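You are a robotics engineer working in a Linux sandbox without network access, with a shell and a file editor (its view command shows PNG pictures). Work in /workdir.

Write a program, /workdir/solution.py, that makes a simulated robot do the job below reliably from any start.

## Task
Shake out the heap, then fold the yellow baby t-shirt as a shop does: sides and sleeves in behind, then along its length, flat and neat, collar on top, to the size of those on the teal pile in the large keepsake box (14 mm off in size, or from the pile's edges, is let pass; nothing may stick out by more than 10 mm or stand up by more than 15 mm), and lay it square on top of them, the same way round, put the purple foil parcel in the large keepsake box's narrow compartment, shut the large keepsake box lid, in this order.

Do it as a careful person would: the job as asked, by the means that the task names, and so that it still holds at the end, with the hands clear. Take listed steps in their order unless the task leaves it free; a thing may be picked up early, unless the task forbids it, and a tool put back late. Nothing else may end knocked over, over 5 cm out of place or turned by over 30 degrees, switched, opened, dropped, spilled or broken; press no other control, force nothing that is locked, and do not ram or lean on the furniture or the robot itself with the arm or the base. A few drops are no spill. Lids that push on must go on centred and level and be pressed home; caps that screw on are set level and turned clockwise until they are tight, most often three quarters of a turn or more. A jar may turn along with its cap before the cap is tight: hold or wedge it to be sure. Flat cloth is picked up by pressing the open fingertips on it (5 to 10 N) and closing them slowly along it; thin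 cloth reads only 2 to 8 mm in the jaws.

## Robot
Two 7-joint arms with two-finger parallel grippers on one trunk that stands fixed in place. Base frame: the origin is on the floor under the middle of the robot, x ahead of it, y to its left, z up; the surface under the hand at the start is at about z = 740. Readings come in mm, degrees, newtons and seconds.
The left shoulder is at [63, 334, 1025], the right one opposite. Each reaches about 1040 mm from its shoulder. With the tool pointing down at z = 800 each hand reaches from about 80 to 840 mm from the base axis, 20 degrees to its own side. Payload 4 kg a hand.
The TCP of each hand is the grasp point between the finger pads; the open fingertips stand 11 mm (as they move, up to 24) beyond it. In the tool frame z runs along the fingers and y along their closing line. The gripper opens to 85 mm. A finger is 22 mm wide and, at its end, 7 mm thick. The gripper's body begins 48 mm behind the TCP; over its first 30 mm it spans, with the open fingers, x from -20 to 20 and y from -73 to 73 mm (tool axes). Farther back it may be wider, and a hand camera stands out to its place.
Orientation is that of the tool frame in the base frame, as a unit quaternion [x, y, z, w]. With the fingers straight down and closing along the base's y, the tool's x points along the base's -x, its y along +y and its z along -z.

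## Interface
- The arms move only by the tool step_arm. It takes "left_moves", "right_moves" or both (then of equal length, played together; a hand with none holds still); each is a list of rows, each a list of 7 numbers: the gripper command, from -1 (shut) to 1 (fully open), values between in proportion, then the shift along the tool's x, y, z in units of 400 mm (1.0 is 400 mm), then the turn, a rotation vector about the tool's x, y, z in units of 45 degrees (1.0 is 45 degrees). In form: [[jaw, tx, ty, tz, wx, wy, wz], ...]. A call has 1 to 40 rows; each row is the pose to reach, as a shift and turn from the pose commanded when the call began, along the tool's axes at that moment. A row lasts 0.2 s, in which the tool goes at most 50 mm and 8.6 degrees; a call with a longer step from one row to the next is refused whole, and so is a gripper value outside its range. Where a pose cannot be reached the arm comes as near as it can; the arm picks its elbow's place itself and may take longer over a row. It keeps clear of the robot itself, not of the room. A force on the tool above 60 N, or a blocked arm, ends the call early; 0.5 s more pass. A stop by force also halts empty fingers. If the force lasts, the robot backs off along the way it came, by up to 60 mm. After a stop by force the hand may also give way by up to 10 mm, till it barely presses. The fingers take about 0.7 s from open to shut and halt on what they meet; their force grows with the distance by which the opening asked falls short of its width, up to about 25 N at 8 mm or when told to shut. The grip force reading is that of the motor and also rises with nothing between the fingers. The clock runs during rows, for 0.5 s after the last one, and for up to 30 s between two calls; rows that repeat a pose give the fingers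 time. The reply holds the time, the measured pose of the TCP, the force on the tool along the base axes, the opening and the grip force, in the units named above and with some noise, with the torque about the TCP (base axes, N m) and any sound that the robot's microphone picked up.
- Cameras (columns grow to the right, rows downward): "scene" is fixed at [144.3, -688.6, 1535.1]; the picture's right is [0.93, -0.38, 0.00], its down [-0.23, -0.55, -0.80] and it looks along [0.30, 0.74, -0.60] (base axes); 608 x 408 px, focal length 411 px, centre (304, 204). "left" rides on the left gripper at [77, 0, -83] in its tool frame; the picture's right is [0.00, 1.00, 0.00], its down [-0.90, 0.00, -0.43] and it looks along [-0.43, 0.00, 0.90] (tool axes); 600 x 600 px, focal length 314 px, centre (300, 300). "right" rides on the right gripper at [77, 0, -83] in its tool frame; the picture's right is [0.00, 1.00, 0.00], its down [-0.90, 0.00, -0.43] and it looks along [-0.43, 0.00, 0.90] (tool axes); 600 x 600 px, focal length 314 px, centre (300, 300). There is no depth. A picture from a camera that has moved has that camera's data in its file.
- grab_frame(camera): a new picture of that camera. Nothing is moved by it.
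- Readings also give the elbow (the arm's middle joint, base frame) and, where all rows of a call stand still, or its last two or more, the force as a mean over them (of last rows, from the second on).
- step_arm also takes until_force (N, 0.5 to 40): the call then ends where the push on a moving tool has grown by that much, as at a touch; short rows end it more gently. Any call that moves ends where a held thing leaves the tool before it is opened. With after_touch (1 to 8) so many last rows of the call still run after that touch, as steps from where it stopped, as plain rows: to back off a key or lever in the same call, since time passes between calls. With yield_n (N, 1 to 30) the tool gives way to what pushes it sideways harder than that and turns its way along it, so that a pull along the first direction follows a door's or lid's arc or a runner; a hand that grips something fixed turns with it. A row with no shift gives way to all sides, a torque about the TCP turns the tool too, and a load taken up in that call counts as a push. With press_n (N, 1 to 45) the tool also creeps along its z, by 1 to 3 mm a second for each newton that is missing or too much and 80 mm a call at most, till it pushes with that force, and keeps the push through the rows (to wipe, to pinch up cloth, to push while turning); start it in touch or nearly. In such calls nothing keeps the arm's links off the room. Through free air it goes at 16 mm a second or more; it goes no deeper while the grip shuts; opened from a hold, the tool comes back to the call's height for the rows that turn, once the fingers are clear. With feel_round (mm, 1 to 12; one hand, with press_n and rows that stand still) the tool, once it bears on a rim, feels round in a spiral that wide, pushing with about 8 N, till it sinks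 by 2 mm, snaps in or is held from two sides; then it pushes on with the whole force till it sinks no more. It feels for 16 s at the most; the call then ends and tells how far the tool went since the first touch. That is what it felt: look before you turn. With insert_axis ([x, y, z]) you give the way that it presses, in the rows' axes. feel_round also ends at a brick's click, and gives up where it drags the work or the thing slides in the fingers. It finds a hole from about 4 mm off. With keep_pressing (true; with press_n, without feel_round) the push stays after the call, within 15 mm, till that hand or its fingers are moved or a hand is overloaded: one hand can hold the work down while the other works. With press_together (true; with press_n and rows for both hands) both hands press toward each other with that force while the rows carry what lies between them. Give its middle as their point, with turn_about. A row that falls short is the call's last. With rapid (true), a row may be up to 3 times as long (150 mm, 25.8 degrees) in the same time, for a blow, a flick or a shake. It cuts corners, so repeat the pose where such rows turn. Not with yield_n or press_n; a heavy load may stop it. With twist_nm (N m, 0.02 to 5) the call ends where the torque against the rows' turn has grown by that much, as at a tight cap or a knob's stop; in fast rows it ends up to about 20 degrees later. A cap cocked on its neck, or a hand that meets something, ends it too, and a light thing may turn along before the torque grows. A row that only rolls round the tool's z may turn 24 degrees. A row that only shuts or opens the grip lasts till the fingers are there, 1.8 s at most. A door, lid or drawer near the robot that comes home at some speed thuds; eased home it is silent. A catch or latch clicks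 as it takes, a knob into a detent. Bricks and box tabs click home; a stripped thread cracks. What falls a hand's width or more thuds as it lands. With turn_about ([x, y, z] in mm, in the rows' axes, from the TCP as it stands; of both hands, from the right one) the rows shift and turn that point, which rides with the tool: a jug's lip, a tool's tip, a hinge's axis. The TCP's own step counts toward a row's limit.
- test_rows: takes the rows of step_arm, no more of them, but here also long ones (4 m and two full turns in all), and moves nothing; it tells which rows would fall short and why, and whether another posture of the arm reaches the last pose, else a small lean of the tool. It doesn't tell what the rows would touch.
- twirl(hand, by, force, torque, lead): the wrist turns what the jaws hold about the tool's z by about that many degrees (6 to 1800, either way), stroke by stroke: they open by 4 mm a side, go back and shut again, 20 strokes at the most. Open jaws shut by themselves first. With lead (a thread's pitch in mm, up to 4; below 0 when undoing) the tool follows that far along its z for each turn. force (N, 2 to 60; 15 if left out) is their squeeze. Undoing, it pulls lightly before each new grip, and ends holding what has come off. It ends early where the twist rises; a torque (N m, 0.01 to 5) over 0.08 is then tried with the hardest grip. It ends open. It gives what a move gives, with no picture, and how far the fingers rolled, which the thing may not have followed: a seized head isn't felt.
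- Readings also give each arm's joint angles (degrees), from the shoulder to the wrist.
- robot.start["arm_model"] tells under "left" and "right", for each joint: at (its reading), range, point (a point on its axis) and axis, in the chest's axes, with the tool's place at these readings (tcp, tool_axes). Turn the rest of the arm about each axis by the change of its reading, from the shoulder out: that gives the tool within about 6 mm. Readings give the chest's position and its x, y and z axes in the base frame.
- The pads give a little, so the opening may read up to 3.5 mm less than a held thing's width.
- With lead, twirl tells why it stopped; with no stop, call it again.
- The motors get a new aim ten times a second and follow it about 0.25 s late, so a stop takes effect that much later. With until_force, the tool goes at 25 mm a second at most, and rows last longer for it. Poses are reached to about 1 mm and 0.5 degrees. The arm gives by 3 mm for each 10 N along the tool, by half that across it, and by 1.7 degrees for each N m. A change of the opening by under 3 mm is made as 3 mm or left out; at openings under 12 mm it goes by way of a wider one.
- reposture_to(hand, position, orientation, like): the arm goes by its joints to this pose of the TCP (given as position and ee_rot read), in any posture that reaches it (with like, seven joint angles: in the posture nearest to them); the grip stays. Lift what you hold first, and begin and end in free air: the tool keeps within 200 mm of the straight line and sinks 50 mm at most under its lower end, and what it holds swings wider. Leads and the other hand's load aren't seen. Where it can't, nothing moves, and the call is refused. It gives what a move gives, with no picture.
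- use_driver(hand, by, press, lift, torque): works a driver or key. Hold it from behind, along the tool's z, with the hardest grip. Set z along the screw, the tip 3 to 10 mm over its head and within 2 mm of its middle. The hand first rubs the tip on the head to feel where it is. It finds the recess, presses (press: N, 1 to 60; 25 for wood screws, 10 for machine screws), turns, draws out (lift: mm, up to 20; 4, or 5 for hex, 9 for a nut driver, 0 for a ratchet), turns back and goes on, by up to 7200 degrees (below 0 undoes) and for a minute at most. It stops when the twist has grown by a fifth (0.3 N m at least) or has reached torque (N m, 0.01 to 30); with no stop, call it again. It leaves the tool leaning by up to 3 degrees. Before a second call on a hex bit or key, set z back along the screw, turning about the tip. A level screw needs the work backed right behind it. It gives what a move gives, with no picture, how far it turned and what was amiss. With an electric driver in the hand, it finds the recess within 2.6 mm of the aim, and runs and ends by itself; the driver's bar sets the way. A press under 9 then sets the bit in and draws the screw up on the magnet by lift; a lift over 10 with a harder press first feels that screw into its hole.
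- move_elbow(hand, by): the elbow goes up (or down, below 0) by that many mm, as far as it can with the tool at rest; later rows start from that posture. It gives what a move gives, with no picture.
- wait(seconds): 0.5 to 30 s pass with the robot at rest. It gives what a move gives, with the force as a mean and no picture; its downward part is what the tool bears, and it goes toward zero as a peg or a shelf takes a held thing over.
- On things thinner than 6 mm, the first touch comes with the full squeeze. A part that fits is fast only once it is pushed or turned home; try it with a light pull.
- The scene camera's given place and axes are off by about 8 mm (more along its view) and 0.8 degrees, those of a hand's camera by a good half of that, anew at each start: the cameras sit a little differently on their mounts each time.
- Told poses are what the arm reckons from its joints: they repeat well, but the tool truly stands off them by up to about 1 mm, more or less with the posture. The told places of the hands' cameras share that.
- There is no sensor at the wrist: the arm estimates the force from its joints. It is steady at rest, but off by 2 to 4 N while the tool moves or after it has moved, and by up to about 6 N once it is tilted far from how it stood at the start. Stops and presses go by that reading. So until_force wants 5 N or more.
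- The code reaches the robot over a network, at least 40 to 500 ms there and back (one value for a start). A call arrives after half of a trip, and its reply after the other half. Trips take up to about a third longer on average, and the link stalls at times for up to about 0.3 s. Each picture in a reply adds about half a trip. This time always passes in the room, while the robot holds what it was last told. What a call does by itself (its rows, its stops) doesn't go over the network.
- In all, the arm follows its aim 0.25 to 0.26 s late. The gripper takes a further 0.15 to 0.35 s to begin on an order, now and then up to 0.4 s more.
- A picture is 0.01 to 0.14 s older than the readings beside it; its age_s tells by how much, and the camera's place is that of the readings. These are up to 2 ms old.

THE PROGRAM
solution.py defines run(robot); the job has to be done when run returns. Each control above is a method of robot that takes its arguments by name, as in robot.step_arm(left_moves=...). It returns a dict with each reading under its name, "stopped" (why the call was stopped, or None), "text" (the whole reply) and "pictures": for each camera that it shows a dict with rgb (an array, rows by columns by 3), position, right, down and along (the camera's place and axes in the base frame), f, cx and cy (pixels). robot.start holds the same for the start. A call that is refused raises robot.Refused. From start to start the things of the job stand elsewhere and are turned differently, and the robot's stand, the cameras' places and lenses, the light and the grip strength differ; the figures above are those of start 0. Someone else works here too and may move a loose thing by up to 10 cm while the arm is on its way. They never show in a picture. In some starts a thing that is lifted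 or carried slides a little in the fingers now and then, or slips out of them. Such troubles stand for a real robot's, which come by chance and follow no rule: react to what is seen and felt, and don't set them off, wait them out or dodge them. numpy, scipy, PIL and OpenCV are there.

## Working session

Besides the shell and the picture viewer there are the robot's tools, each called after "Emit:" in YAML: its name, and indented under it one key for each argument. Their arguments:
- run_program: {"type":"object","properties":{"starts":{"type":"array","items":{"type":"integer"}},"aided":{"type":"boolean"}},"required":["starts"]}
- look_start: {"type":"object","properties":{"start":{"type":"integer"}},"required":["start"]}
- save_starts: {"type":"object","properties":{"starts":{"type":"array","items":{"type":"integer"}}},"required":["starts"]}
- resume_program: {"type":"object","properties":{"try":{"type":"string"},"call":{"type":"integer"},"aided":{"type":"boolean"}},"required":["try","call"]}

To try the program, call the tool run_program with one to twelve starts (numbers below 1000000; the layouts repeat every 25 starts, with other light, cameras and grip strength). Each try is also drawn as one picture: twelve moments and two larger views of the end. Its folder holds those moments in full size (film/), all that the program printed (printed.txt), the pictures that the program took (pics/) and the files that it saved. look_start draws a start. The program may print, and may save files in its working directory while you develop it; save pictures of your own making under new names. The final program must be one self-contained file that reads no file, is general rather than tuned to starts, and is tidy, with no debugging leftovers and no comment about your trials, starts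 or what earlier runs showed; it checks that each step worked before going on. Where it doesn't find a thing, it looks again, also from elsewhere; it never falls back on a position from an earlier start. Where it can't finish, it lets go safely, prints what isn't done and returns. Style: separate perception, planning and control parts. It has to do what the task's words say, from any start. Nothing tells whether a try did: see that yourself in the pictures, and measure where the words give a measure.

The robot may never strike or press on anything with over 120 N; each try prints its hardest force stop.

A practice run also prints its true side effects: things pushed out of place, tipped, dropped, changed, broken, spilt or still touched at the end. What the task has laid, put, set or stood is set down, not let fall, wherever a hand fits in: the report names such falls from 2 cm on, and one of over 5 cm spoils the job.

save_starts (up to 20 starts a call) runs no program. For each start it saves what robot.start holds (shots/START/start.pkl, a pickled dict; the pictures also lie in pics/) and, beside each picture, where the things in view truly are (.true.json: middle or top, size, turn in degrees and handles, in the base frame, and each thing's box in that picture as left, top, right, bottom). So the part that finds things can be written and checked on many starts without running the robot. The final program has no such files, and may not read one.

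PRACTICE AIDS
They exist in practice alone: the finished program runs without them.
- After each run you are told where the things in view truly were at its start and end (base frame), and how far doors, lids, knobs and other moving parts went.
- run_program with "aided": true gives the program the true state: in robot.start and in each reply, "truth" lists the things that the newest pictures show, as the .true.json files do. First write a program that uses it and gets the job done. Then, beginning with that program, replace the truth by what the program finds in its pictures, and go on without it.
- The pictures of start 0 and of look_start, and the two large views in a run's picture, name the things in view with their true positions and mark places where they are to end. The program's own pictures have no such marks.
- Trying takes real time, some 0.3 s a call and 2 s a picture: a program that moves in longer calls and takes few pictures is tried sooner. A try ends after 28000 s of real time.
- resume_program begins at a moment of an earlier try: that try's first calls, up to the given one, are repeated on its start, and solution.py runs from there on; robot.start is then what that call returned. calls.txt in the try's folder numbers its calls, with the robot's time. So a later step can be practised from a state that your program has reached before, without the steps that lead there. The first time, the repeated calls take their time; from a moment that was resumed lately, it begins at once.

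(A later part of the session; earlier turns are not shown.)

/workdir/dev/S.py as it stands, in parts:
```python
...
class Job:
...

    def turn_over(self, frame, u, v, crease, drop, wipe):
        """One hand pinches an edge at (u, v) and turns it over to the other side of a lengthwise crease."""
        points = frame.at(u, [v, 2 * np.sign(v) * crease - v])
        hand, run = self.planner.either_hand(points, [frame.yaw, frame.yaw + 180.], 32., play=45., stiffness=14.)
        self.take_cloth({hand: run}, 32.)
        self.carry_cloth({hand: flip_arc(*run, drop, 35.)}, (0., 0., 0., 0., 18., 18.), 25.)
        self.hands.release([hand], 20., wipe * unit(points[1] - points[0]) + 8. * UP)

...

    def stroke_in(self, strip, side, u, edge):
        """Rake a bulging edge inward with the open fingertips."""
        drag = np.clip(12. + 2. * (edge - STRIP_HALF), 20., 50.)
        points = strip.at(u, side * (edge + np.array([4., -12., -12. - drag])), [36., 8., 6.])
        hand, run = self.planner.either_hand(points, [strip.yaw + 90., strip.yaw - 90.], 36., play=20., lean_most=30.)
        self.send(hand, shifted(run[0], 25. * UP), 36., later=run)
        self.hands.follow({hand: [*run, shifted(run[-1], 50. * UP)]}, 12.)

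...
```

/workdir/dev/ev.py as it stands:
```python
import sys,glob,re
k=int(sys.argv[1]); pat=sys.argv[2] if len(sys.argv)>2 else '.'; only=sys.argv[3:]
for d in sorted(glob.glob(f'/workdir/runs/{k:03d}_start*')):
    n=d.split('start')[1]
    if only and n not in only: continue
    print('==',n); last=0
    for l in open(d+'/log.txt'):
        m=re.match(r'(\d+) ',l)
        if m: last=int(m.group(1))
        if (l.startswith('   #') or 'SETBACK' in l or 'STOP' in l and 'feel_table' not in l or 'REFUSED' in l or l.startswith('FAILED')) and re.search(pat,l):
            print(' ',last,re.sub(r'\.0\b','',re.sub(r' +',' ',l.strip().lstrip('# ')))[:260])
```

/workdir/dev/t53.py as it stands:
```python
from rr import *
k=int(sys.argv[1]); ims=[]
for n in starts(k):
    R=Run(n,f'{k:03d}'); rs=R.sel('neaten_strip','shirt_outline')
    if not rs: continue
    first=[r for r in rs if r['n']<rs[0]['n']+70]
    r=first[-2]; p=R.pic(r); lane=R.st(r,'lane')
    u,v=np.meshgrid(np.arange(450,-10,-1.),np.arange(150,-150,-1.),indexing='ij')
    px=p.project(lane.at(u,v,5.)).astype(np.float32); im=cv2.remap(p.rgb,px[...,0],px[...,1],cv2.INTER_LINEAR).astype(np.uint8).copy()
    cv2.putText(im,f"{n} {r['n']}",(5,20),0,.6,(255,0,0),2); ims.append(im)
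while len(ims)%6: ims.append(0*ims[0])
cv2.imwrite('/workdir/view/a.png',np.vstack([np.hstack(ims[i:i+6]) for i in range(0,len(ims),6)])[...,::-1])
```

Emit:
run_program:
  starts: [4100,4101,4102,4103,4105,4106,4107,4108,4109,4110,4113,4114]
  aided: true

```text
start 4100: the program ran to its end; ended at 390 s after 173 calls; force stops 0; side effects: none; picture: runs/027_start4100/film.png
truly, at the start (base frame, mm): yellow baby t-shirt middle [531.0, -338.0, 772.0], its own corners (two of the hem, then the upper outer ends) [[483.0, -292.0, 742.0], [507.0, -327.0, 742.0], [501.0, -426.0, 745.0], [613.0, -281.0, 741.0]], the middle of its top edge [594.0, -405.0, 749.0], 25% lying open; purple foil parcel middle [548.0, 708.0, 758.0], turned 36.0 degrees; large keepsake box's narrow compartment top [505.0, -117.0, 782.0], turned -94.0 degrees; large keepsake box lid middle [668.0, -27.0, 942.0], turned to 102.0 degrees (shut 0.0, open 102.0)
truly, at the end (base frame, mm): yellow baby t-shirt middle [498.0, 17.0, 795.0], its own corners (two of the hem, then the upper outer ends) [[581.0, 16.0, 795.0], [581.0, -18.0, 798.0], [490.0, 46.0, 797.0], [496.0, -6.0, 792.0]], the middle of its top edge [587.0, 9.0, 796.0], 29% lying open; purple foil parcel middle [504.0, -115.0, 800.0], turned -4.0 degrees; large keepsake box lid middle [511.0, -17.0, 834.0], turned to -0.0 degrees (shut 0.0, open 102.0); folded teal t-shirt middle [510.0, 15.0, 774.0], turned -94.0 degrees; large keepsake box middle [511.0, -17.0, 782.0], turned -94.0 degrees; folded teal t-shirt middle [515.0, 11.0, 754.0], turned -94.0 degrees
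truly, parts that move: large keepsake box lid turns from 0 (shut) to 102 (open) degrees: 102 at the start, -0 to 102 on the way, -0 at the end
stack []

start 4101: the program ran to its end; ended at 491 s after 205 calls; force stops 0; side effects: none; picture: runs/027_start4101/film.png
truly, at the start (base frame, mm): yellow baby t-shirt middle [590.0, -592.0, 772.0], its own corners (two of the hem, then the upper outer ends) [[558.0, -533.0, 742.0], [570.0, -574.0, 742.0], [535.0, -667.0, 745.0], [685.0, -561.0, 741.0]], the middle of its top edge [630.0, -674.0, 749.0], 25% lying open; purple foil parcel middle [515.0, 462.0, 758.0], turned -50.0 degrees; large keepsake box's narrow compartment top [547.0, -316.0, 782.0], turned -107.0 degrees; large keepsake box lid middle [726.0, -265.0, 942.0], turned to 102.0 degrees (shut 0.0, open 102.0)
truly, at the end (base frame, mm): yellow baby t-shirt middle [614.0, 192.0, 745.0], its own corners (two of the hem, then the upper outer ends) [[674.0, 401.0, 742.0], [543.0, 202.0, 741.0], [684.0, -19.0, 753.0], [463.0, 298.0, 744.0]], the middle of its top edge [531.0, 97.0, 742.0], 65% lying open; purple foil parcel middle [543.0, -317.0, 800.0], turned -17.0 degrees; large keepsake box lid middle [572.0, -222.0, 834.0], turned to -0.0 degrees (shut 0.0, open 102.0); folded teal t-shirt middle [579.0, -191.0, 774.0], turned -106.0 degrees; large keepsake box middle [573.0, -222.0, 782.0], turned -107.0 degrees; folded teal t-shirt middle [582.0, -201.0, 754.0], turned -107.0 degrees
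truly, parts that move: large keepsake box lid turns from 0 (shut) to 102 (open) degrees: 102 at the start, -0 to 102 on the way, -0 at the end
FAILED stack_shirt Setback('the shirt could not be folded')

start 4102: the program ran to its end; ended at 448 s after 172 calls; force stops 0; side effects: none; picture: runs/027_start4102/film.png
truly, at the start (base frame, mm): yellow baby t-shirt middle [479.0, -527.0, 772.0], its own corners (two of the hem, then the upper outer ends) [[447.0, -468.0, 742.0], [459.0, -509.0, 742.0], [424.0, -602.0, 745.0], [574.0, -496.0, 741.0]], the middle of its top edge [519.0, -608.0, 749.0], 24% lying open; purple foil parcel middle [560.0, 490.0, 758.0], turned -177.0 degrees; large keepsake box's narrow compartment top [616.0, -281.0, 782.0], turned -85.0 degrees; large keepsake box lid middle [762.0, -165.0, 942.0], turned to 102.0 degrees (shut 0.0, open 102.0)
truly, at the end (base frame, mm): purple foil parcel middle [616.0, -280.0, 800.0], turned -174.0 degrees; large keepsake box lid middle [605.0, -181.0, 834.0], turned to -0.0 degrees (shut 0.0, open 102.0); large keepsake box middle [606.0, -181.0, 782.0], turned -84.0 degrees
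truly, parts that move: large keepsake box lid turns from 0 (shut) to 102 (open) degrees: 102 at the start, -0 to 102 on the way, -0 at the end
stack ['overhang', 'shortfall', 'standing up', 'shape']

start 4103: the program ran to its end; ended at 427 s after 178 calls; force stops 0; side effects: none; picture: runs/027_start4103/film.png
truly, at the start (base frame, mm): yellow baby t-shirt middle [444.0, -505.0, 772.0], its own corners (two of the hem, then the upper outer ends) [[418.0, -444.0, 742.0], [426.0, -486.0, 742.0], [383.0, -575.0, 745.0], [542.0, -484.0, 741.0]], the middle of its top edge [477.0, -591.0, 749.0], 25% lying open; purple foil parcel middle [482.0, 519.0, 758.0], turned -99.0 degrees; large keepsake box's narrow compartment top [497.0, -208.0, 782.0], turned -117.0 degrees; large keepsake box lid middle [682.0, -188.0, 942.0], turned to 102.0 degrees (shut 0.0, open 102.0)
truly, at the end (base frame, mm): yellow baby t-shirt middle [537.0, -79.0, 796.0], its own corners (two of the hem, then the upper outer ends) [[623.0, -96.0, 798.0], [613.0, -121.0, 796.0], [534.0, -34.0, 800.0], [506.0, -95.0, 791.0]], the middle of its top edge [581.0, -100.0, 800.0], 28% lying open; purple foil parcel middle [499.0, -206.0, 800.0], turned -27.0 degrees; large keepsake box lid middle [541.0, -117.0, 834.0], turned to -0.0 degrees (shut 0.0, open 102.0); large keepsake box middle [542.0, -117.0, 782.0], turned -117.0 degrees; folded teal t-shirt middle [553.0, -87.0, 774.0], turned -117.0 degrees; folded teal t-shirt middle [556.0, -93.0, 754.0], turned -117.0 degrees
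truly, parts that move: large keepsake box lid turns from 0 (shut) to 102 (open) degrees: 102 at the start, -0 to 102 on the way, -0 at the end
stack ['sticking out', 'standing up']

start 4105: the program ran to its end; ended at 459 s after 187 calls; force stops 0; side effects: none; picture: runs/027_start4105/film.png
truly, at the start (base frame, mm): yellow baby t-shirt middle [561.0, -514.0, 772.0], its own corners (two of the hem, then the upper outer ends) [[551.0, -448.0, 742.0], [548.0, -491.0, 742.0], [484.0, -567.0, 745.0], [661.0, -517.0, 741.0]], the middle of its top edge [572.0, -605.0, 749.0], 25% lying open; purple foil parcel middle [464.0, 485.0, 758.0], turned 50.0 degrees; large keepsake box's narrow compartment top [577.0, -266.0, 782.0], turned -63.0 degrees; large keepsake box lid middle [670.0, -104.0, 942.0], turned to 102.0 degrees (shut 0.0, open 102.0); folded teal t-shirt middle [513.0, -149.0, 774.0], turned -62.0 degrees; folded teal t-shirt middle [516.0, -145.0, 754.0], turned -63.0 degrees; large keepsake box middle [531.0, -176.0, 782.0], turned -63.0 degrees
truly, at the end (base frame, mm): purple foil parcel middle [577.0, -264.0, 800.0], turned 27.0 degrees; large keepsake box lid middle [529.0, -177.0, 834.0], turned to -0.0 degrees (shut 0.0, open 102.0); folded teal t-shirt middle [513.0, -150.0, 774.0], turned -62.0 degrees; large keepsake box middle [530.0, -177.0, 782.0], turned -63.0 degrees; folded teal t-shirt middle [516.0, -146.0, 754.0], turned -63.0 degrees
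truly, parts that move: large keepsake box lid turns from 0 (shut) to 102 (open) degrees: 102 at the start, -0 to 102 on the way, -0 at the end
stack ['overhang', 'standing up']

start 4106: the program ran to its end; ended at 464 s after 186 calls; force stops 0; side effects: none; picture: runs/027_start4106/film.png
truly, at the start (base frame, mm): yellow baby t-shirt middle [479.0, -602.0, 772.0], its own corners (two of the hem, then the upper outer ends) [[464.0, -537.0, 742.0], [464.0, -579.0, 742.0], [405.0, -659.0, 745.0], [578.0, -599.0, 741.0]], the middle of its top edge [494.0, -692.0, 749.0], 25% lying open; purple foil parcel middle [541.0, 458.0, 758.0], turned -4.0 degrees; large keepsake box's narrow compartment top [608.0, -382.0, 782.0], turned -89.0 degrees; large keepsake box lid middle [763.0, -278.0, 942.0], turned to 102.0 degrees (shut 0.0, open 102.0)
truly, at the end (base frame, mm): purple foil parcel middle [604.0, -382.0, 800.0], turned 1.0 degrees; large keepsake box lid middle [606.0, -283.0, 834.0], turned to -0.0 degrees (shut 0.0, open 102.0); large keepsake box middle [607.0, -283.0, 782.0], turned -89.0 degrees
truly, parts that move: large keepsake box lid turns from 0 (shut) to 102 (open) degrees: 102 at the start, -0 to 102 on the way, -0 at the end
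stack ['overhang']

start 4107: the program ran to its end; ended at 476 s after 191 calls; force stops 0; side effects: none; picture: runs/027_start4107/film.png
truly, at the start (base frame, mm): yellow baby t-shirt middle [523.0, -474.0, 772.0], its own corners (two of the hem, then the upper outer ends) [[505.0, -410.0, 742.0], [507.0, -453.0, 742.0], [452.0, -536.0, 745.0], [622.0, -466.0, 741.0]], the middle of its top edge [543.0, -564.0, 749.0], 25% lying open; purple foil parcel middle [579.0, 473.0, 758.0], turned -36.0 degrees; large keepsake box's narrow compartment top [602.0, -278.0, 782.0], turned -78.0 degrees; large keepsake box lid middle [734.0, -146.0, 942.0], turned to 102.0 degrees (shut 0.0, open 102.0); folded teal t-shirt middle [571.0, -148.0, 774.0], turned -78.0 degrees
truly, at the end (base frame, mm): yellow baby t-shirt middle [572.0, -154.0, 796.0], its own corners (two of the hem, then the upper outer ends) [[637.0, -116.0, 793.0], [672.0, -152.0, 797.0], [552.0, -125.0, 798.0], [582.0, -185.0, 793.0]], the middle of its top edge [635.0, -144.0, 803.0], 28% lying open; purple foil parcel middle [597.0, -277.0, 800.0], turned 12.0 degrees; large keepsake box lid middle [580.0, -180.0, 834.0], turned to -0.0 degrees (shut 0.0, open 102.0); folded teal t-shirt middle [571.0, -149.0, 774.0], turned -78.0 degrees; large keepsake box middle [581.0, -180.0, 782.0], turned -78.0 degrees; folded teal t-shirt middle [576.0, -143.0, 754.0], turned -78.0 degrees
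truly, parts that move: large keepsake box lid turns from 0 (shut) to 102 (open) degrees: 102 at the start, -0 to 102 on the way, -0 at the end
stack ['overhang', 'sticking out', 'standing up', 'shape']

start 4108: the program ran to its end; ended at 443 s after 165 calls; force stops 0; side effects: none; picture: runs/027_start4108/film.png
truly, at the start (base frame, mm): yellow baby t-shirt middle [477.0, -741.0, 772.0], its own corners (two of the hem, then the upper outer ends) [[439.0, -686.0, 742.0], [455.0, -725.0, 742.0], [430.0, -822.0, 745.0], [568.0, -700.0, 741.0]], the middle of its top edge [525.0, -818.0, 749.0], 24% lying open; purple foil parcel middle [462.0, 224.0, 758.0], turned 38.0 degrees; large keepsake box's narrow compartment top [543.0, -525.0, 782.0], turned -76.0 degrees; large keepsake box lid middle [670.0, -388.0, 942.0], turned to 102.0 degrees (shut 0.0, open 102.0)
truly, at the end (base frame, mm): yellow baby t-shirt middle [409.0, -76.0, 754.0], its own corners (two of the hem, then the upper outer ends) [[339.0, -59.0, 750.0], [347.0, -102.0, 771.0], [395.0, -61.0, 757.0], [431.0, -104.0, 756.0]], the middle of its top edge [325.0, -112.0, 744.0], 26% lying open; purple foil parcel middle [542.0, -523.0, 800.0], turned 14.0 degrees; large keepsake box lid middle [517.0, -428.0, 834.0], turned to -0.0 degrees (shut 0.0, open 102.0); large keepsake box middle [518.0, -427.0, 782.0], turned -76.0 degrees
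truly, parts that move: large keepsake box lid turns from 0 (shut) to 102 (open) degrees: 102 at the start, -0 to 102 on the way, -0 at the end
FAILED stack_shirt Setback('the shirt could not be folded')

start 4109: the program ran to its end; ended at 399 s after 164 calls; force stops 0; side effects: none; picture: runs/027_start4109/film.png
truly, at the start (base frame, mm): yellow baby t-shirt middle [533.0, -493.0, 772.0], its own corners (two of the hem, then the upper outer ends) [[504.0, -433.0, 742.0], [514.0, -475.0, 742.0], [475.0, -566.0, 745.0], [630.0, -467.0, 741.0]], the middle of its top edge [570.0, -577.0, 749.0], 25% lying open; purple foil parcel middle [591.0, 515.0, 758.0], turned -88.0 degrees; large keepsake box's narrow compartment top [597.0, -270.0, 782.0], turned -97.0 degrees; large keepsake box lid middle [765.0, -189.0, 942.0], turned to 102.0 degrees (shut 0.0, open 102.0)
truly, at the end (base frame, mm): yellow baby t-shirt middle [601.0, -129.0, 795.0], its own corners (two of the hem, then the upper outer ends) [[691.0, -137.0, 796.0], [682.0, -179.0, 795.0], [573.0, -94.0, 793.0], [570.0, -158.0, 792.0]], the middle of its top edge [683.0, -134.0, 798.0], 29% lying open; purple foil parcel middle [596.0, -269.0, 800.0], turned -7.0 degrees; large keepsake box lid middle [608.0, -171.0, 834.0], turned to -0.0 degrees (shut 0.0, open 102.0); folded teal t-shirt middle [610.0, -139.0, 774.0], turned -97.0 degrees; large keepsake box middle [609.0, -171.0, 782.0], turned -97.0 degrees; folded teal t-shirt middle [614.0, -145.0, 754.0], turned -97.0 degrees
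truly, parts that move: large keepsake box lid turns from 0 (shut) to 102 (open) degrees: 102 at the start, -0 to 102 on the way, -0 at the end
stack ['overhang', 'sticking out']

start 4110: the program ran to its end; ended at 406 s after 166 calls; force stops 0; side effects: none; picture: runs/027_start4110/film.png
truly, at the start (base frame, mm): yellow baby t-shirt middle [488.0, -467.0, 772.0], its own corners (two of the hem, then the upper outer ends) [[454.0, -410.0, 742.0], [468.0, -450.0, 742.0], [436.0, -544.0, 745.0], [582.0, -433.0, 741.0]], the middle of its top edge [531.0, -548.0, 749.0], 25% lying open; purple foil parcel middle [482.0, 579.0, 758.0], turned 152.0 degrees; large keepsake box's narrow compartment top [538.0, -173.0, 782.0], turned -99.0 degrees; large keepsake box lid middle [709.0, -98.0, 942.0], turned to 102.0 degrees (shut 0.0, open 102.0)
truly, at the end (base frame, mm): yellow baby t-shirt middle [551.0, -38.0, 795.0], its own corners (two of the hem, then the upper outer ends) [[637.0, -44.0, 800.0], [633.0, -64.0, 796.0], [529.0, -8.0, 796.0], [534.0, -57.0, 793.0]], the middle of its top edge [635.0, -57.0, 805.0], 28% lying open; purple foil parcel middle [538.0, -172.0, 800.0], turned 171.0 degrees; large keepsake box lid middle [553.0, -74.0, 834.0], turned to -0.0 degrees (shut 0.0, open 102.0); folded teal t-shirt middle [556.0, -43.0, 774.0], turned -99.0 degrees; large keepsake box middle [554.0, -74.0, 782.0], turned -99.0 degrees; folded teal t-shirt middle [559.0, -50.0, 754.0], turned -99.0 degrees
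truly, parts that move: large keepsake box lid turns from 0 (shut) to 102 (open) degrees: 102 at the start, -0 to 102 on the way, -0 at the end
stack ['overhang']

start 4113: the program ran to its end; ended at 376 s after 172 calls; force stops 0; side effects: none; picture: runs/027_start4113/film.png
truly, at the start (base frame, mm): yellow baby t-shirt middle [458.0, -519.0, 772.0], its own corners (two of the hem, then the upper outer ends) [[424.0, -462.0, 742.0], [437.0, -502.0, 742.0], [406.0, -597.0, 745.0], [552.0, -485.0, 741.0]], the middle of its top edge [501.0, -600.0, 749.0], 25% lying open; purple foil parcel middle [555.0, 499.0, 758.0], turned 12.0 degrees; large keepsake box's narrow compartment top [561.0, -326.0, 782.0], turned -92.0 degrees; large keepsake box lid middle [720.0, -230.0, 942.0], turned to 102.0 degrees (shut 0.0, open 102.0)
truly, at the end (base frame, mm): purple foil parcel middle [559.0, -327.0, 800.0], turned -1.0 degrees; large keepsake box lid middle [559.0, -230.0, 834.0], turned to -0.0 degrees (shut 0.0, open 102.0); large keepsake box middle [560.0, -230.0, 782.0], turned -91.0 degrees
truly, parts that move: large keepsake box lid turns from 0 (shut) to 102 (open) degrees: 102 at the start, -0 to 102 on the way, -0 at the end
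stack ['shortfall']

start 4114: the program ran to its end; ended at 432 s after 187 calls; force stops 0; side effects: none; picture: runs/027_start4114/film.png
truly, at the start (base frame, mm): yellow baby t-shirt middle [399.0, -679.0, 772.0], its own corners (two of the hem, then the upper outer ends) [[378.0, -616.0, 742.0], [382.0, -658.0, 742.0], [332.0, -744.0, 745.0], [498.0, -666.0, 741.0]], the middle of its top edge [424.0, -767.0, 749.0], 24% lying open; purple foil parcel middle [423.0, 278.0, 758.0], turned 43.0 degrees; large keepsake box's narrow compartment top [416.0, -444.0, 782.0], turned -74.0 degrees; large keepsake box lid middle [538.0, -304.0, 942.0], turned to 102.0 degrees (shut 0.0, open 102.0)
truly, at the end (base frame, mm): purple foil parcel middle [414.0, -444.0, 800.0], turned 16.0 degrees; large keepsake box lid middle [387.0, -349.0, 834.0], turned to -0.0 degrees (shut 0.0, open 102.0); large keepsake box middle [387.0, -349.0, 782.0], turned -74.0 degrees
truly, parts that move: large keepsake box lid turns from 0 (shut) to 102 (open) degrees: 102 at the start, -0 to 102 on the way, -0 at the end
stack ['size', 'overhang', 'shortfall', 'standing up', 'shape']
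```

```bash
cd /workdir/dev; python3 ev.py 27 'bounds|SETBACK|nearest|plan_last|raised|REFUSED' | cut -c1-250 | sed -e "s/'//g" -e 's/, /,/g' -e 's/{left: \[\[.*//' ; cat t50.py
```

```text
== 4100
  117 plan_last_fold (cost,11.8,{left: 339,right: 339.7},half,52,strip,[405.5,388.7,739.2],-5.1,
  124 nearest_cloth (110,52)
  124 nearest_cloth (120,-52)
  140 __init__ (bounds,[[-85,-80],[84,88]],top,34.5,level,22.5,{size: 9,overhang: 6.5,shortfall: 5,sticking out: 5,standing up: 14.5,shape: 0.5})
  148 __init__ (bounds,[[-86,-80],[83,89]],top,28.5,level,22.5,{size: 9,overhang: 7.5,shortfall: 6,sticking out: 3,standing up: 8.5,shape: 0.5})
== 4101
  162 SETBACK Setback(the shirt could not be spread flat) [stack_shirt,spread_shirt]
  172 __init__ raised the shirt is not on the pile
  172 SETBACK Setback(the shirt is not on the pile) [take_shirt_back,pinch_in_box,_ms,measure_stack,new,__init__]
  175 stack_shirt raised the shirt could not be folded
== 4102
  111 plan_last_fold (cost,5.8,{left: 339.3,right: 334},half,46,strip,[407.9,183.8,739.9],5.4,
  120 nearest_cloth (100,46)
  120 nearest_cloth (112,-46)
  134 __init__ (bounds,[[-64,-64],[101,100]],top,36,level,24,{size: 13,overhang: 18.5,shortfall: 25,sticking out: 6,standing up: 16,shape: 9})
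== 4103
  114 plan_last_fold (cost,6.8,{left: 332,right: 333},half,48,strip,[367.6,238.5,739.9],11.9,
  122 nearest_cloth (92,48)
  122 nearest_cloth (126,-48)
  136 __init__ (bounds,[[-88,-91],[82,81]],top,45,level,27,{size: 9,overhang: 9.5,shortfall: 7,sticking out: 16,standing up: 25,shape: 0.9})
  145 __init__ (bounds,[[-91,-90],[82,81]],top,42,level,22.5,{size: 8,overhang: 8.5,shortfall: 7,sticking out: 14.5,standing up: 22,shape: 0.8})
  153 __init__ (bounds,[[-93,-90],[84,80]],top,36,level,21,{size: 7,overhang: 8.5,shortfall: 5,sticking out: 14,standing up: 16,shape: 0.9})
== 4105
  101 plan_last_fold (cost,15.1,{left: 338.7,right: 337.3},half,47,strip,[355.1,200.4,739.6],3.2,
  109 nearest_cloth (70,47)
  109 nearest_cloth (66,-47)
  114 nearest_cloth (68,47)
  114 nearest_cloth (84,-47)
  119 nearest_cloth (74,47)
  119 nearest_cloth (82,-47)
  133 __init__ (bounds,[[-84,-73],[91,91]],top,45,level,27,{size: 3,overhang: 9.5,shortfall: 8.5,sticking out: 8.5,standing up: 25,shape: 1.1})
  142 __init__ (bounds,[[-84,-72],[91,94]],top,37.5,level,22.5,{size: 3,overhang: 12.5,shortfall: 9.5,sticking out: 10.2,standing up: 17.5,shape: 1})
  150 __init__ (bounds,[[-84,-72],[91,94]],top,37.5,level,21,{size: 3,overhang: 12.5,shortfall: 9.5,sticking out: 9,standing up: 17.5,shape: 1})
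== 4106
  109 plan_last_fold (cost,3.1,{left: 331.7,right: 334.3},half,46,strip,[415.1,134.2,740.1],2,
  116 nearest_cloth (78,46)
  116 nearest_cloth (74,-46)
  131 __init__ (bounds,[[-72,-84],[83,92]],top,39,level,25.5,{size: 23,overhang: 10.5,shortfall: 17,sticking out: 6,standing up: 19,shape: 0.8})
  140 __init__ (bounds,[[-74,-83],[104,93]],top,34.5,level,21,{size: 13,overhang: 15,shortfall: 15,sticking out: 5,standing up: 14.5,shape: 0.7})
  148 __init__ (bounds,[[-75,-82],[110,93]],top,28.5,level,19.5,{size: 12,overhang: 21,shortfall: 14,sticking out: 5,standing up: 9,shape: 0.8})
== 4107
  112 plan_last_fold (cost,16.5,{left: 330.7,right: 334.7},half,49,strip,[460.5,181,740.6],3.1,
  119 nearest_cloth (78,49)
  119 nearest_cloth (72,-49)
  134 __init__ (bounds,[[-78,-93],[102,75]],top,52.5,level,31.5,{size: 5,overhang: 13,shortfall: 11,sticking out: 15,standing up: 32.5,shape: 1.1})
  143 __init__ (bounds,[[-81,-92],[101,74]],top,36,level,25.5,{size: 4,overhang: 12,shortfall: 8,sticking out: 14,standing up: 16,shape: 1.1})
  153 __init__ (bounds,[[-80,-92],[101,76]],top,39,level,24,{size: 5,overhang: 12,shortfall: 9,sticking out: 14,standing up: 19,shape: 1.1})
== 4108
  103 plan_last_fold (cost,3,{left: 333.3,right: 331},half,47,strip,[296.1,-87,739.9],8.9,
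  110 nearest_cloth (66,47)
  110 nearest_cloth (60,-47)
  116 nearest_cloth (64,47)
  116 nearest_cloth (58,-47)
  122 nearest_cloth (70,47)
  122 nearest_cloth (64,-47)
  123 fold_onto_pile raised the shoulders were not caught
  123 SETBACK Setback(the shoulders were not caught) [stack_shirt,new,fold_onto_pile,gather_shoulders]
  133 __init__ raised the shirt is not on the pile
  133 SETBACK Setback(the shirt is not on the pile) [take_shirt_back,pinch_in_box,_ms,measure_stack,new,__init__]
  136 stack_shirt raised the shirt could not be folded
== 4109
  102 plan_last_fold (cost,8.1,{left: 330.3,right: 330.3},half,46,strip,[457,194.7,739.6],-1,
  109 nearest_cloth (54,46)
  109 nearest_cloth (38,-46)
  114 nearest_cloth (94,46)
  114 nearest_cloth (112,-46)
  129 __init__ (bounds,[[-81,-80],[97,96]],top,36,level,24,{size: 13,overhang: 14.5,shortfall: 8,sticking out: 14,standing up: 16,shape: 1.1})
  138 __init__ (bounds,[[-82,-80],[98,95]],top,30,level,21,{size: 12,overhang: 13.5,shortfall: 7,sticking out: 12,standing up: 10,shape: 1})
== 4110
  109 plan_last_fold (cost,4.3,{left: 336.7,right: 338.7},half,51,strip,[343.6,310.5,739.8],1.2,
  117 nearest_cloth (110,51)
  117 nearest_cloth (112,-51)
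  131 __init__ (bounds,[[-75,-73],[95,94]],top,36,level,22.5,{size: 8,overhang: 12.5,shortfall: 14,sticking out: 7,standing up: 16,shape: 0.7})
  139 __init__ (bounds,[[-77,-76],[96,94]],top,30,level,21,{size: 7,overhang: 12.5,shortfall: 12,sticking out: 7,standing up: 10,shape: 0.8})
== 4113
  101 plan_last_fold (cost,1.5,{left: 335.7,right: 337.7},half,47,strip,[389.7,184.5,740.1],-7.2,
  109 nearest_cloth (112,47)
  109 nearest_cloth (112,-47)
  124 __init__ (bounds,[[-85,-65],[87,87]],top,34.5,level,22.5,{size: 11,overhang: 5.5,shortfall: 16.5,sticking out: 7,standing up: 14.5,shape: 0.6})
  132 __init__ (bounds,[[-85,-65],[86,86]],top,27,level,16.5,{size: 12,overhang: 4.5,shortfall: 16.5,sticking out: 6,standing up: 10.5,shape: 0.6})
  143 move_parcel raised a move ended early: stopped in row 8 (left hand): the held thing left the tool; the commanded pose is now the measured one
== 4114
  117 plan_last_fold (cost,6.3,{left: 336.7,right: 335.3},half,46,strip,[251.9,-2.5,739.7],9.1,
  125 nearest_cloth (70,46)
  125 nearest_cloth (46,-46)
  132 nearest_cloth (84,46)
  132 nearest_cloth (60,-46)
  149 __init__ (bounds,[[-32,-85],[123,86]],top,49.5,level,27,{size: 23,overhang: 34,shortfall: 57,sticking out: 8.2,standing up: 29.5,shape: 1})
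  160 __init__ (bounds,[[-38,-83],[122,87]],top,36,level,22.5,{size: 18,overhang: 33,shortfall: 51,sticking out: 8,standing up: 16,shape: 9})
from rr import *
k=int(sys.argv[1]); idx=int(sys.argv[2]) if len(sys.argv)>2 else 0
ims=[];labs=[]
for n in starts(k):
    R=Run(n,f'{k:03d}'); rs=R.sel('measure_stack','neaten_stack')
    if len(rs)<3*(idx+1): continue
    r=rs[3*idx+1]; p=R.pic(r); pile=R.st(r,'pile')
    u,v=np.meshgrid(np.arange(160,-150,-.8),np.arange(150,-150,-.8),indexing='ij')
    px=p.project(pile.at(u,v,15.)).astype(np.float32); im=cv2.remap(p.rgb,px[...,0],px[...,1],cv2.INTER_LINEAR).astype(np.uint8).copy()
    f=lambda u,v:(int((150-v)/.8),int((160-u)/.8))
    cv2.rectangle(im,f(89,81.5),f(-89,-81.5),(0,0,255),1); cv2.putText(im,str(n),(5,20),0,.6,(255,255,255),2)
    ims.append(im)
while len(ims)%4: ims.append(0*ims[0])
cv2.imwrite('/workdir/view/a.png',np.vstack([np.hstack(ims[i:i+4]) for i in range(0,len(ims),4)])[...,::-1])
```

```bash
cd /workdir/dev; python3 t50.py 27 0; cp ../view/a.png ../view/b.png; python3 t53.py 27; python3 ev.py 27 'turn_over|stroke_in|neaten_strip|flaw' | cut -c1-200 | sed -e 's/, /,/g' | awk '/^==/{print ""; printf "%s ", $0; next} {$1=""; printf "%s |", $0}' | sed -e 's/turn_over/T/g' -e 's/stroke_in/S/g' -e 's/,11,22//g' -e 's/,13,25//g' -e 's/neaten_strip/\n    N/' -e 's/sleeves[^|]*|/|/g' -e 's/__init__//g'
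```

```text
== 4100   ('flaw 0.76 width 253 depth 341 | T [326.5,-118,71] | T [144.9,-170.6,75] | T [325.3,123.5,71] | T [123.2,151.2,75] | S [1,85,81] | 
    N [[71,76,80,78,79,80,79,77,73,70,67],[73,76,78,78,79,79,78,77,74,70,68]] |
== 4101 
== 4102   ('flaw 0.80 width 241 depth 341 | T [323.8,-117.3,71] | T [143.7,-170.3,75] | T [332.6,104,71] | T [141.6,180.9,75] | S [1,200,81] | S [-1,135,83] | 
    N [[67,71,75,77,75,75,74,72,70,68,65],[73,73,75,74,75,75,75,73,70,69,66]] |
== 4103   ('flaw 0.70 width 241 depth 342 | T [325.6,-113.7,71] | T [131.4,-179.6,75] | T [333.1,116.9,71] | T [149.4,177.9,75] | S [1,195,83] | S [-1,155,87] | 
    N [[67,72,75,77,77,76,76,72,66,67,67],[59,68,75,78,78,76,75,71,69,63,60]] |
== 4105   ('flaw 0.52 width 248 depth 346 | T [327.9,-118.6,66] | T [145.5,-172.6,70] | T [328.2,123.8,66] | T [160.1,170,70] | 
    N [[65,70,73,75,75,74,74,72,68,64,62],[58,66,72,75,77,75,75,71,67,64,60]] |
== 4106   ('flaw 0.70 width 249 depth 343 | T [328.3,-113.4,71] | T [141.8,-181.8,75] | T [319.7,129.2,71] | T [135.3,168.5,75] | S [1,145,85] | S [-1,145,86] | 
    N [[76,78,75,75,70,64,74,74,74,72,70],[74,74,73,74,76,74,76,76,71,68,64]] |
== 4107   ('flaw 0.64 width 248 depth 343 | T [325.1,-121,71] | T [145.4,-173.8,75] | T [334.7,115.3,71] | T [152.9,183.1,75] | S [1,210,81] | S [-1,150,82] | 
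    N [[68,71,74,73,74,74,72,68,71,68,69],[57,68,72,75,76,75,75,72,68,65,61]] |
== 4108   ('flaw 0.62 width 252 depth 344 | T [328.9,-120.6,66] | T [129.2,-148,70] | T [329.7,119.8,66] | T [157,176.8,70] | 
    N [[65,70,73,73,74,72,75,73,71,68,63],[65,70,71,73,76,77,75,72,69,68,68]] |
== 4109   ('flaw 0.66 width 246 depth 343 | T [326.6,-115.9,71] | T [145.4,-171.5,75] | T [334.1,113.7,71] | T [156,185.3,75] | 
    N [[72,75,76,76,76,79,80,77,68,67,64],[49,63,74,79,80,80,78,74,69,65,62]] |
== 4110   ('flaw 0.74 width 247 depth 342 | T [328.4,-121.8,71] | T [153.2,-162.6,75] | T [331.4,109.4,71] | T [135.2,175.2,75] | S [-1,150,81] | 
    N [[65,72,75,76,78,79,76,75,70,67,64],[71,78,76,75,76,76,75,73,73,70,67]] |
== 4113   ('flaw 0.44 width 256 depth 348 | T [328.6,-120.6,66] | T [150.8,-166,70] | T [331.9,120.6,66] | T [144.3,166.9,70] | 
    N [[68,71,72,70,71,71,71,72,70,66,64],[58,66,70,72,73,74,72,70,68,66,64]] |
== 4114   ('flaw 0.61 width 250 depth 344 | T [328.2,-119.4,71] | T [144.3,-167.8,75] | T [334.9,113.7,71] | T [145.7,177.7,75] | S [1,200,84] | S [-1,185,84] | 
    N [[71,73,77,79,79,77,77,77,74,73,71],[64,72,77,79,80,79,77,75,75,75,74]] |
```

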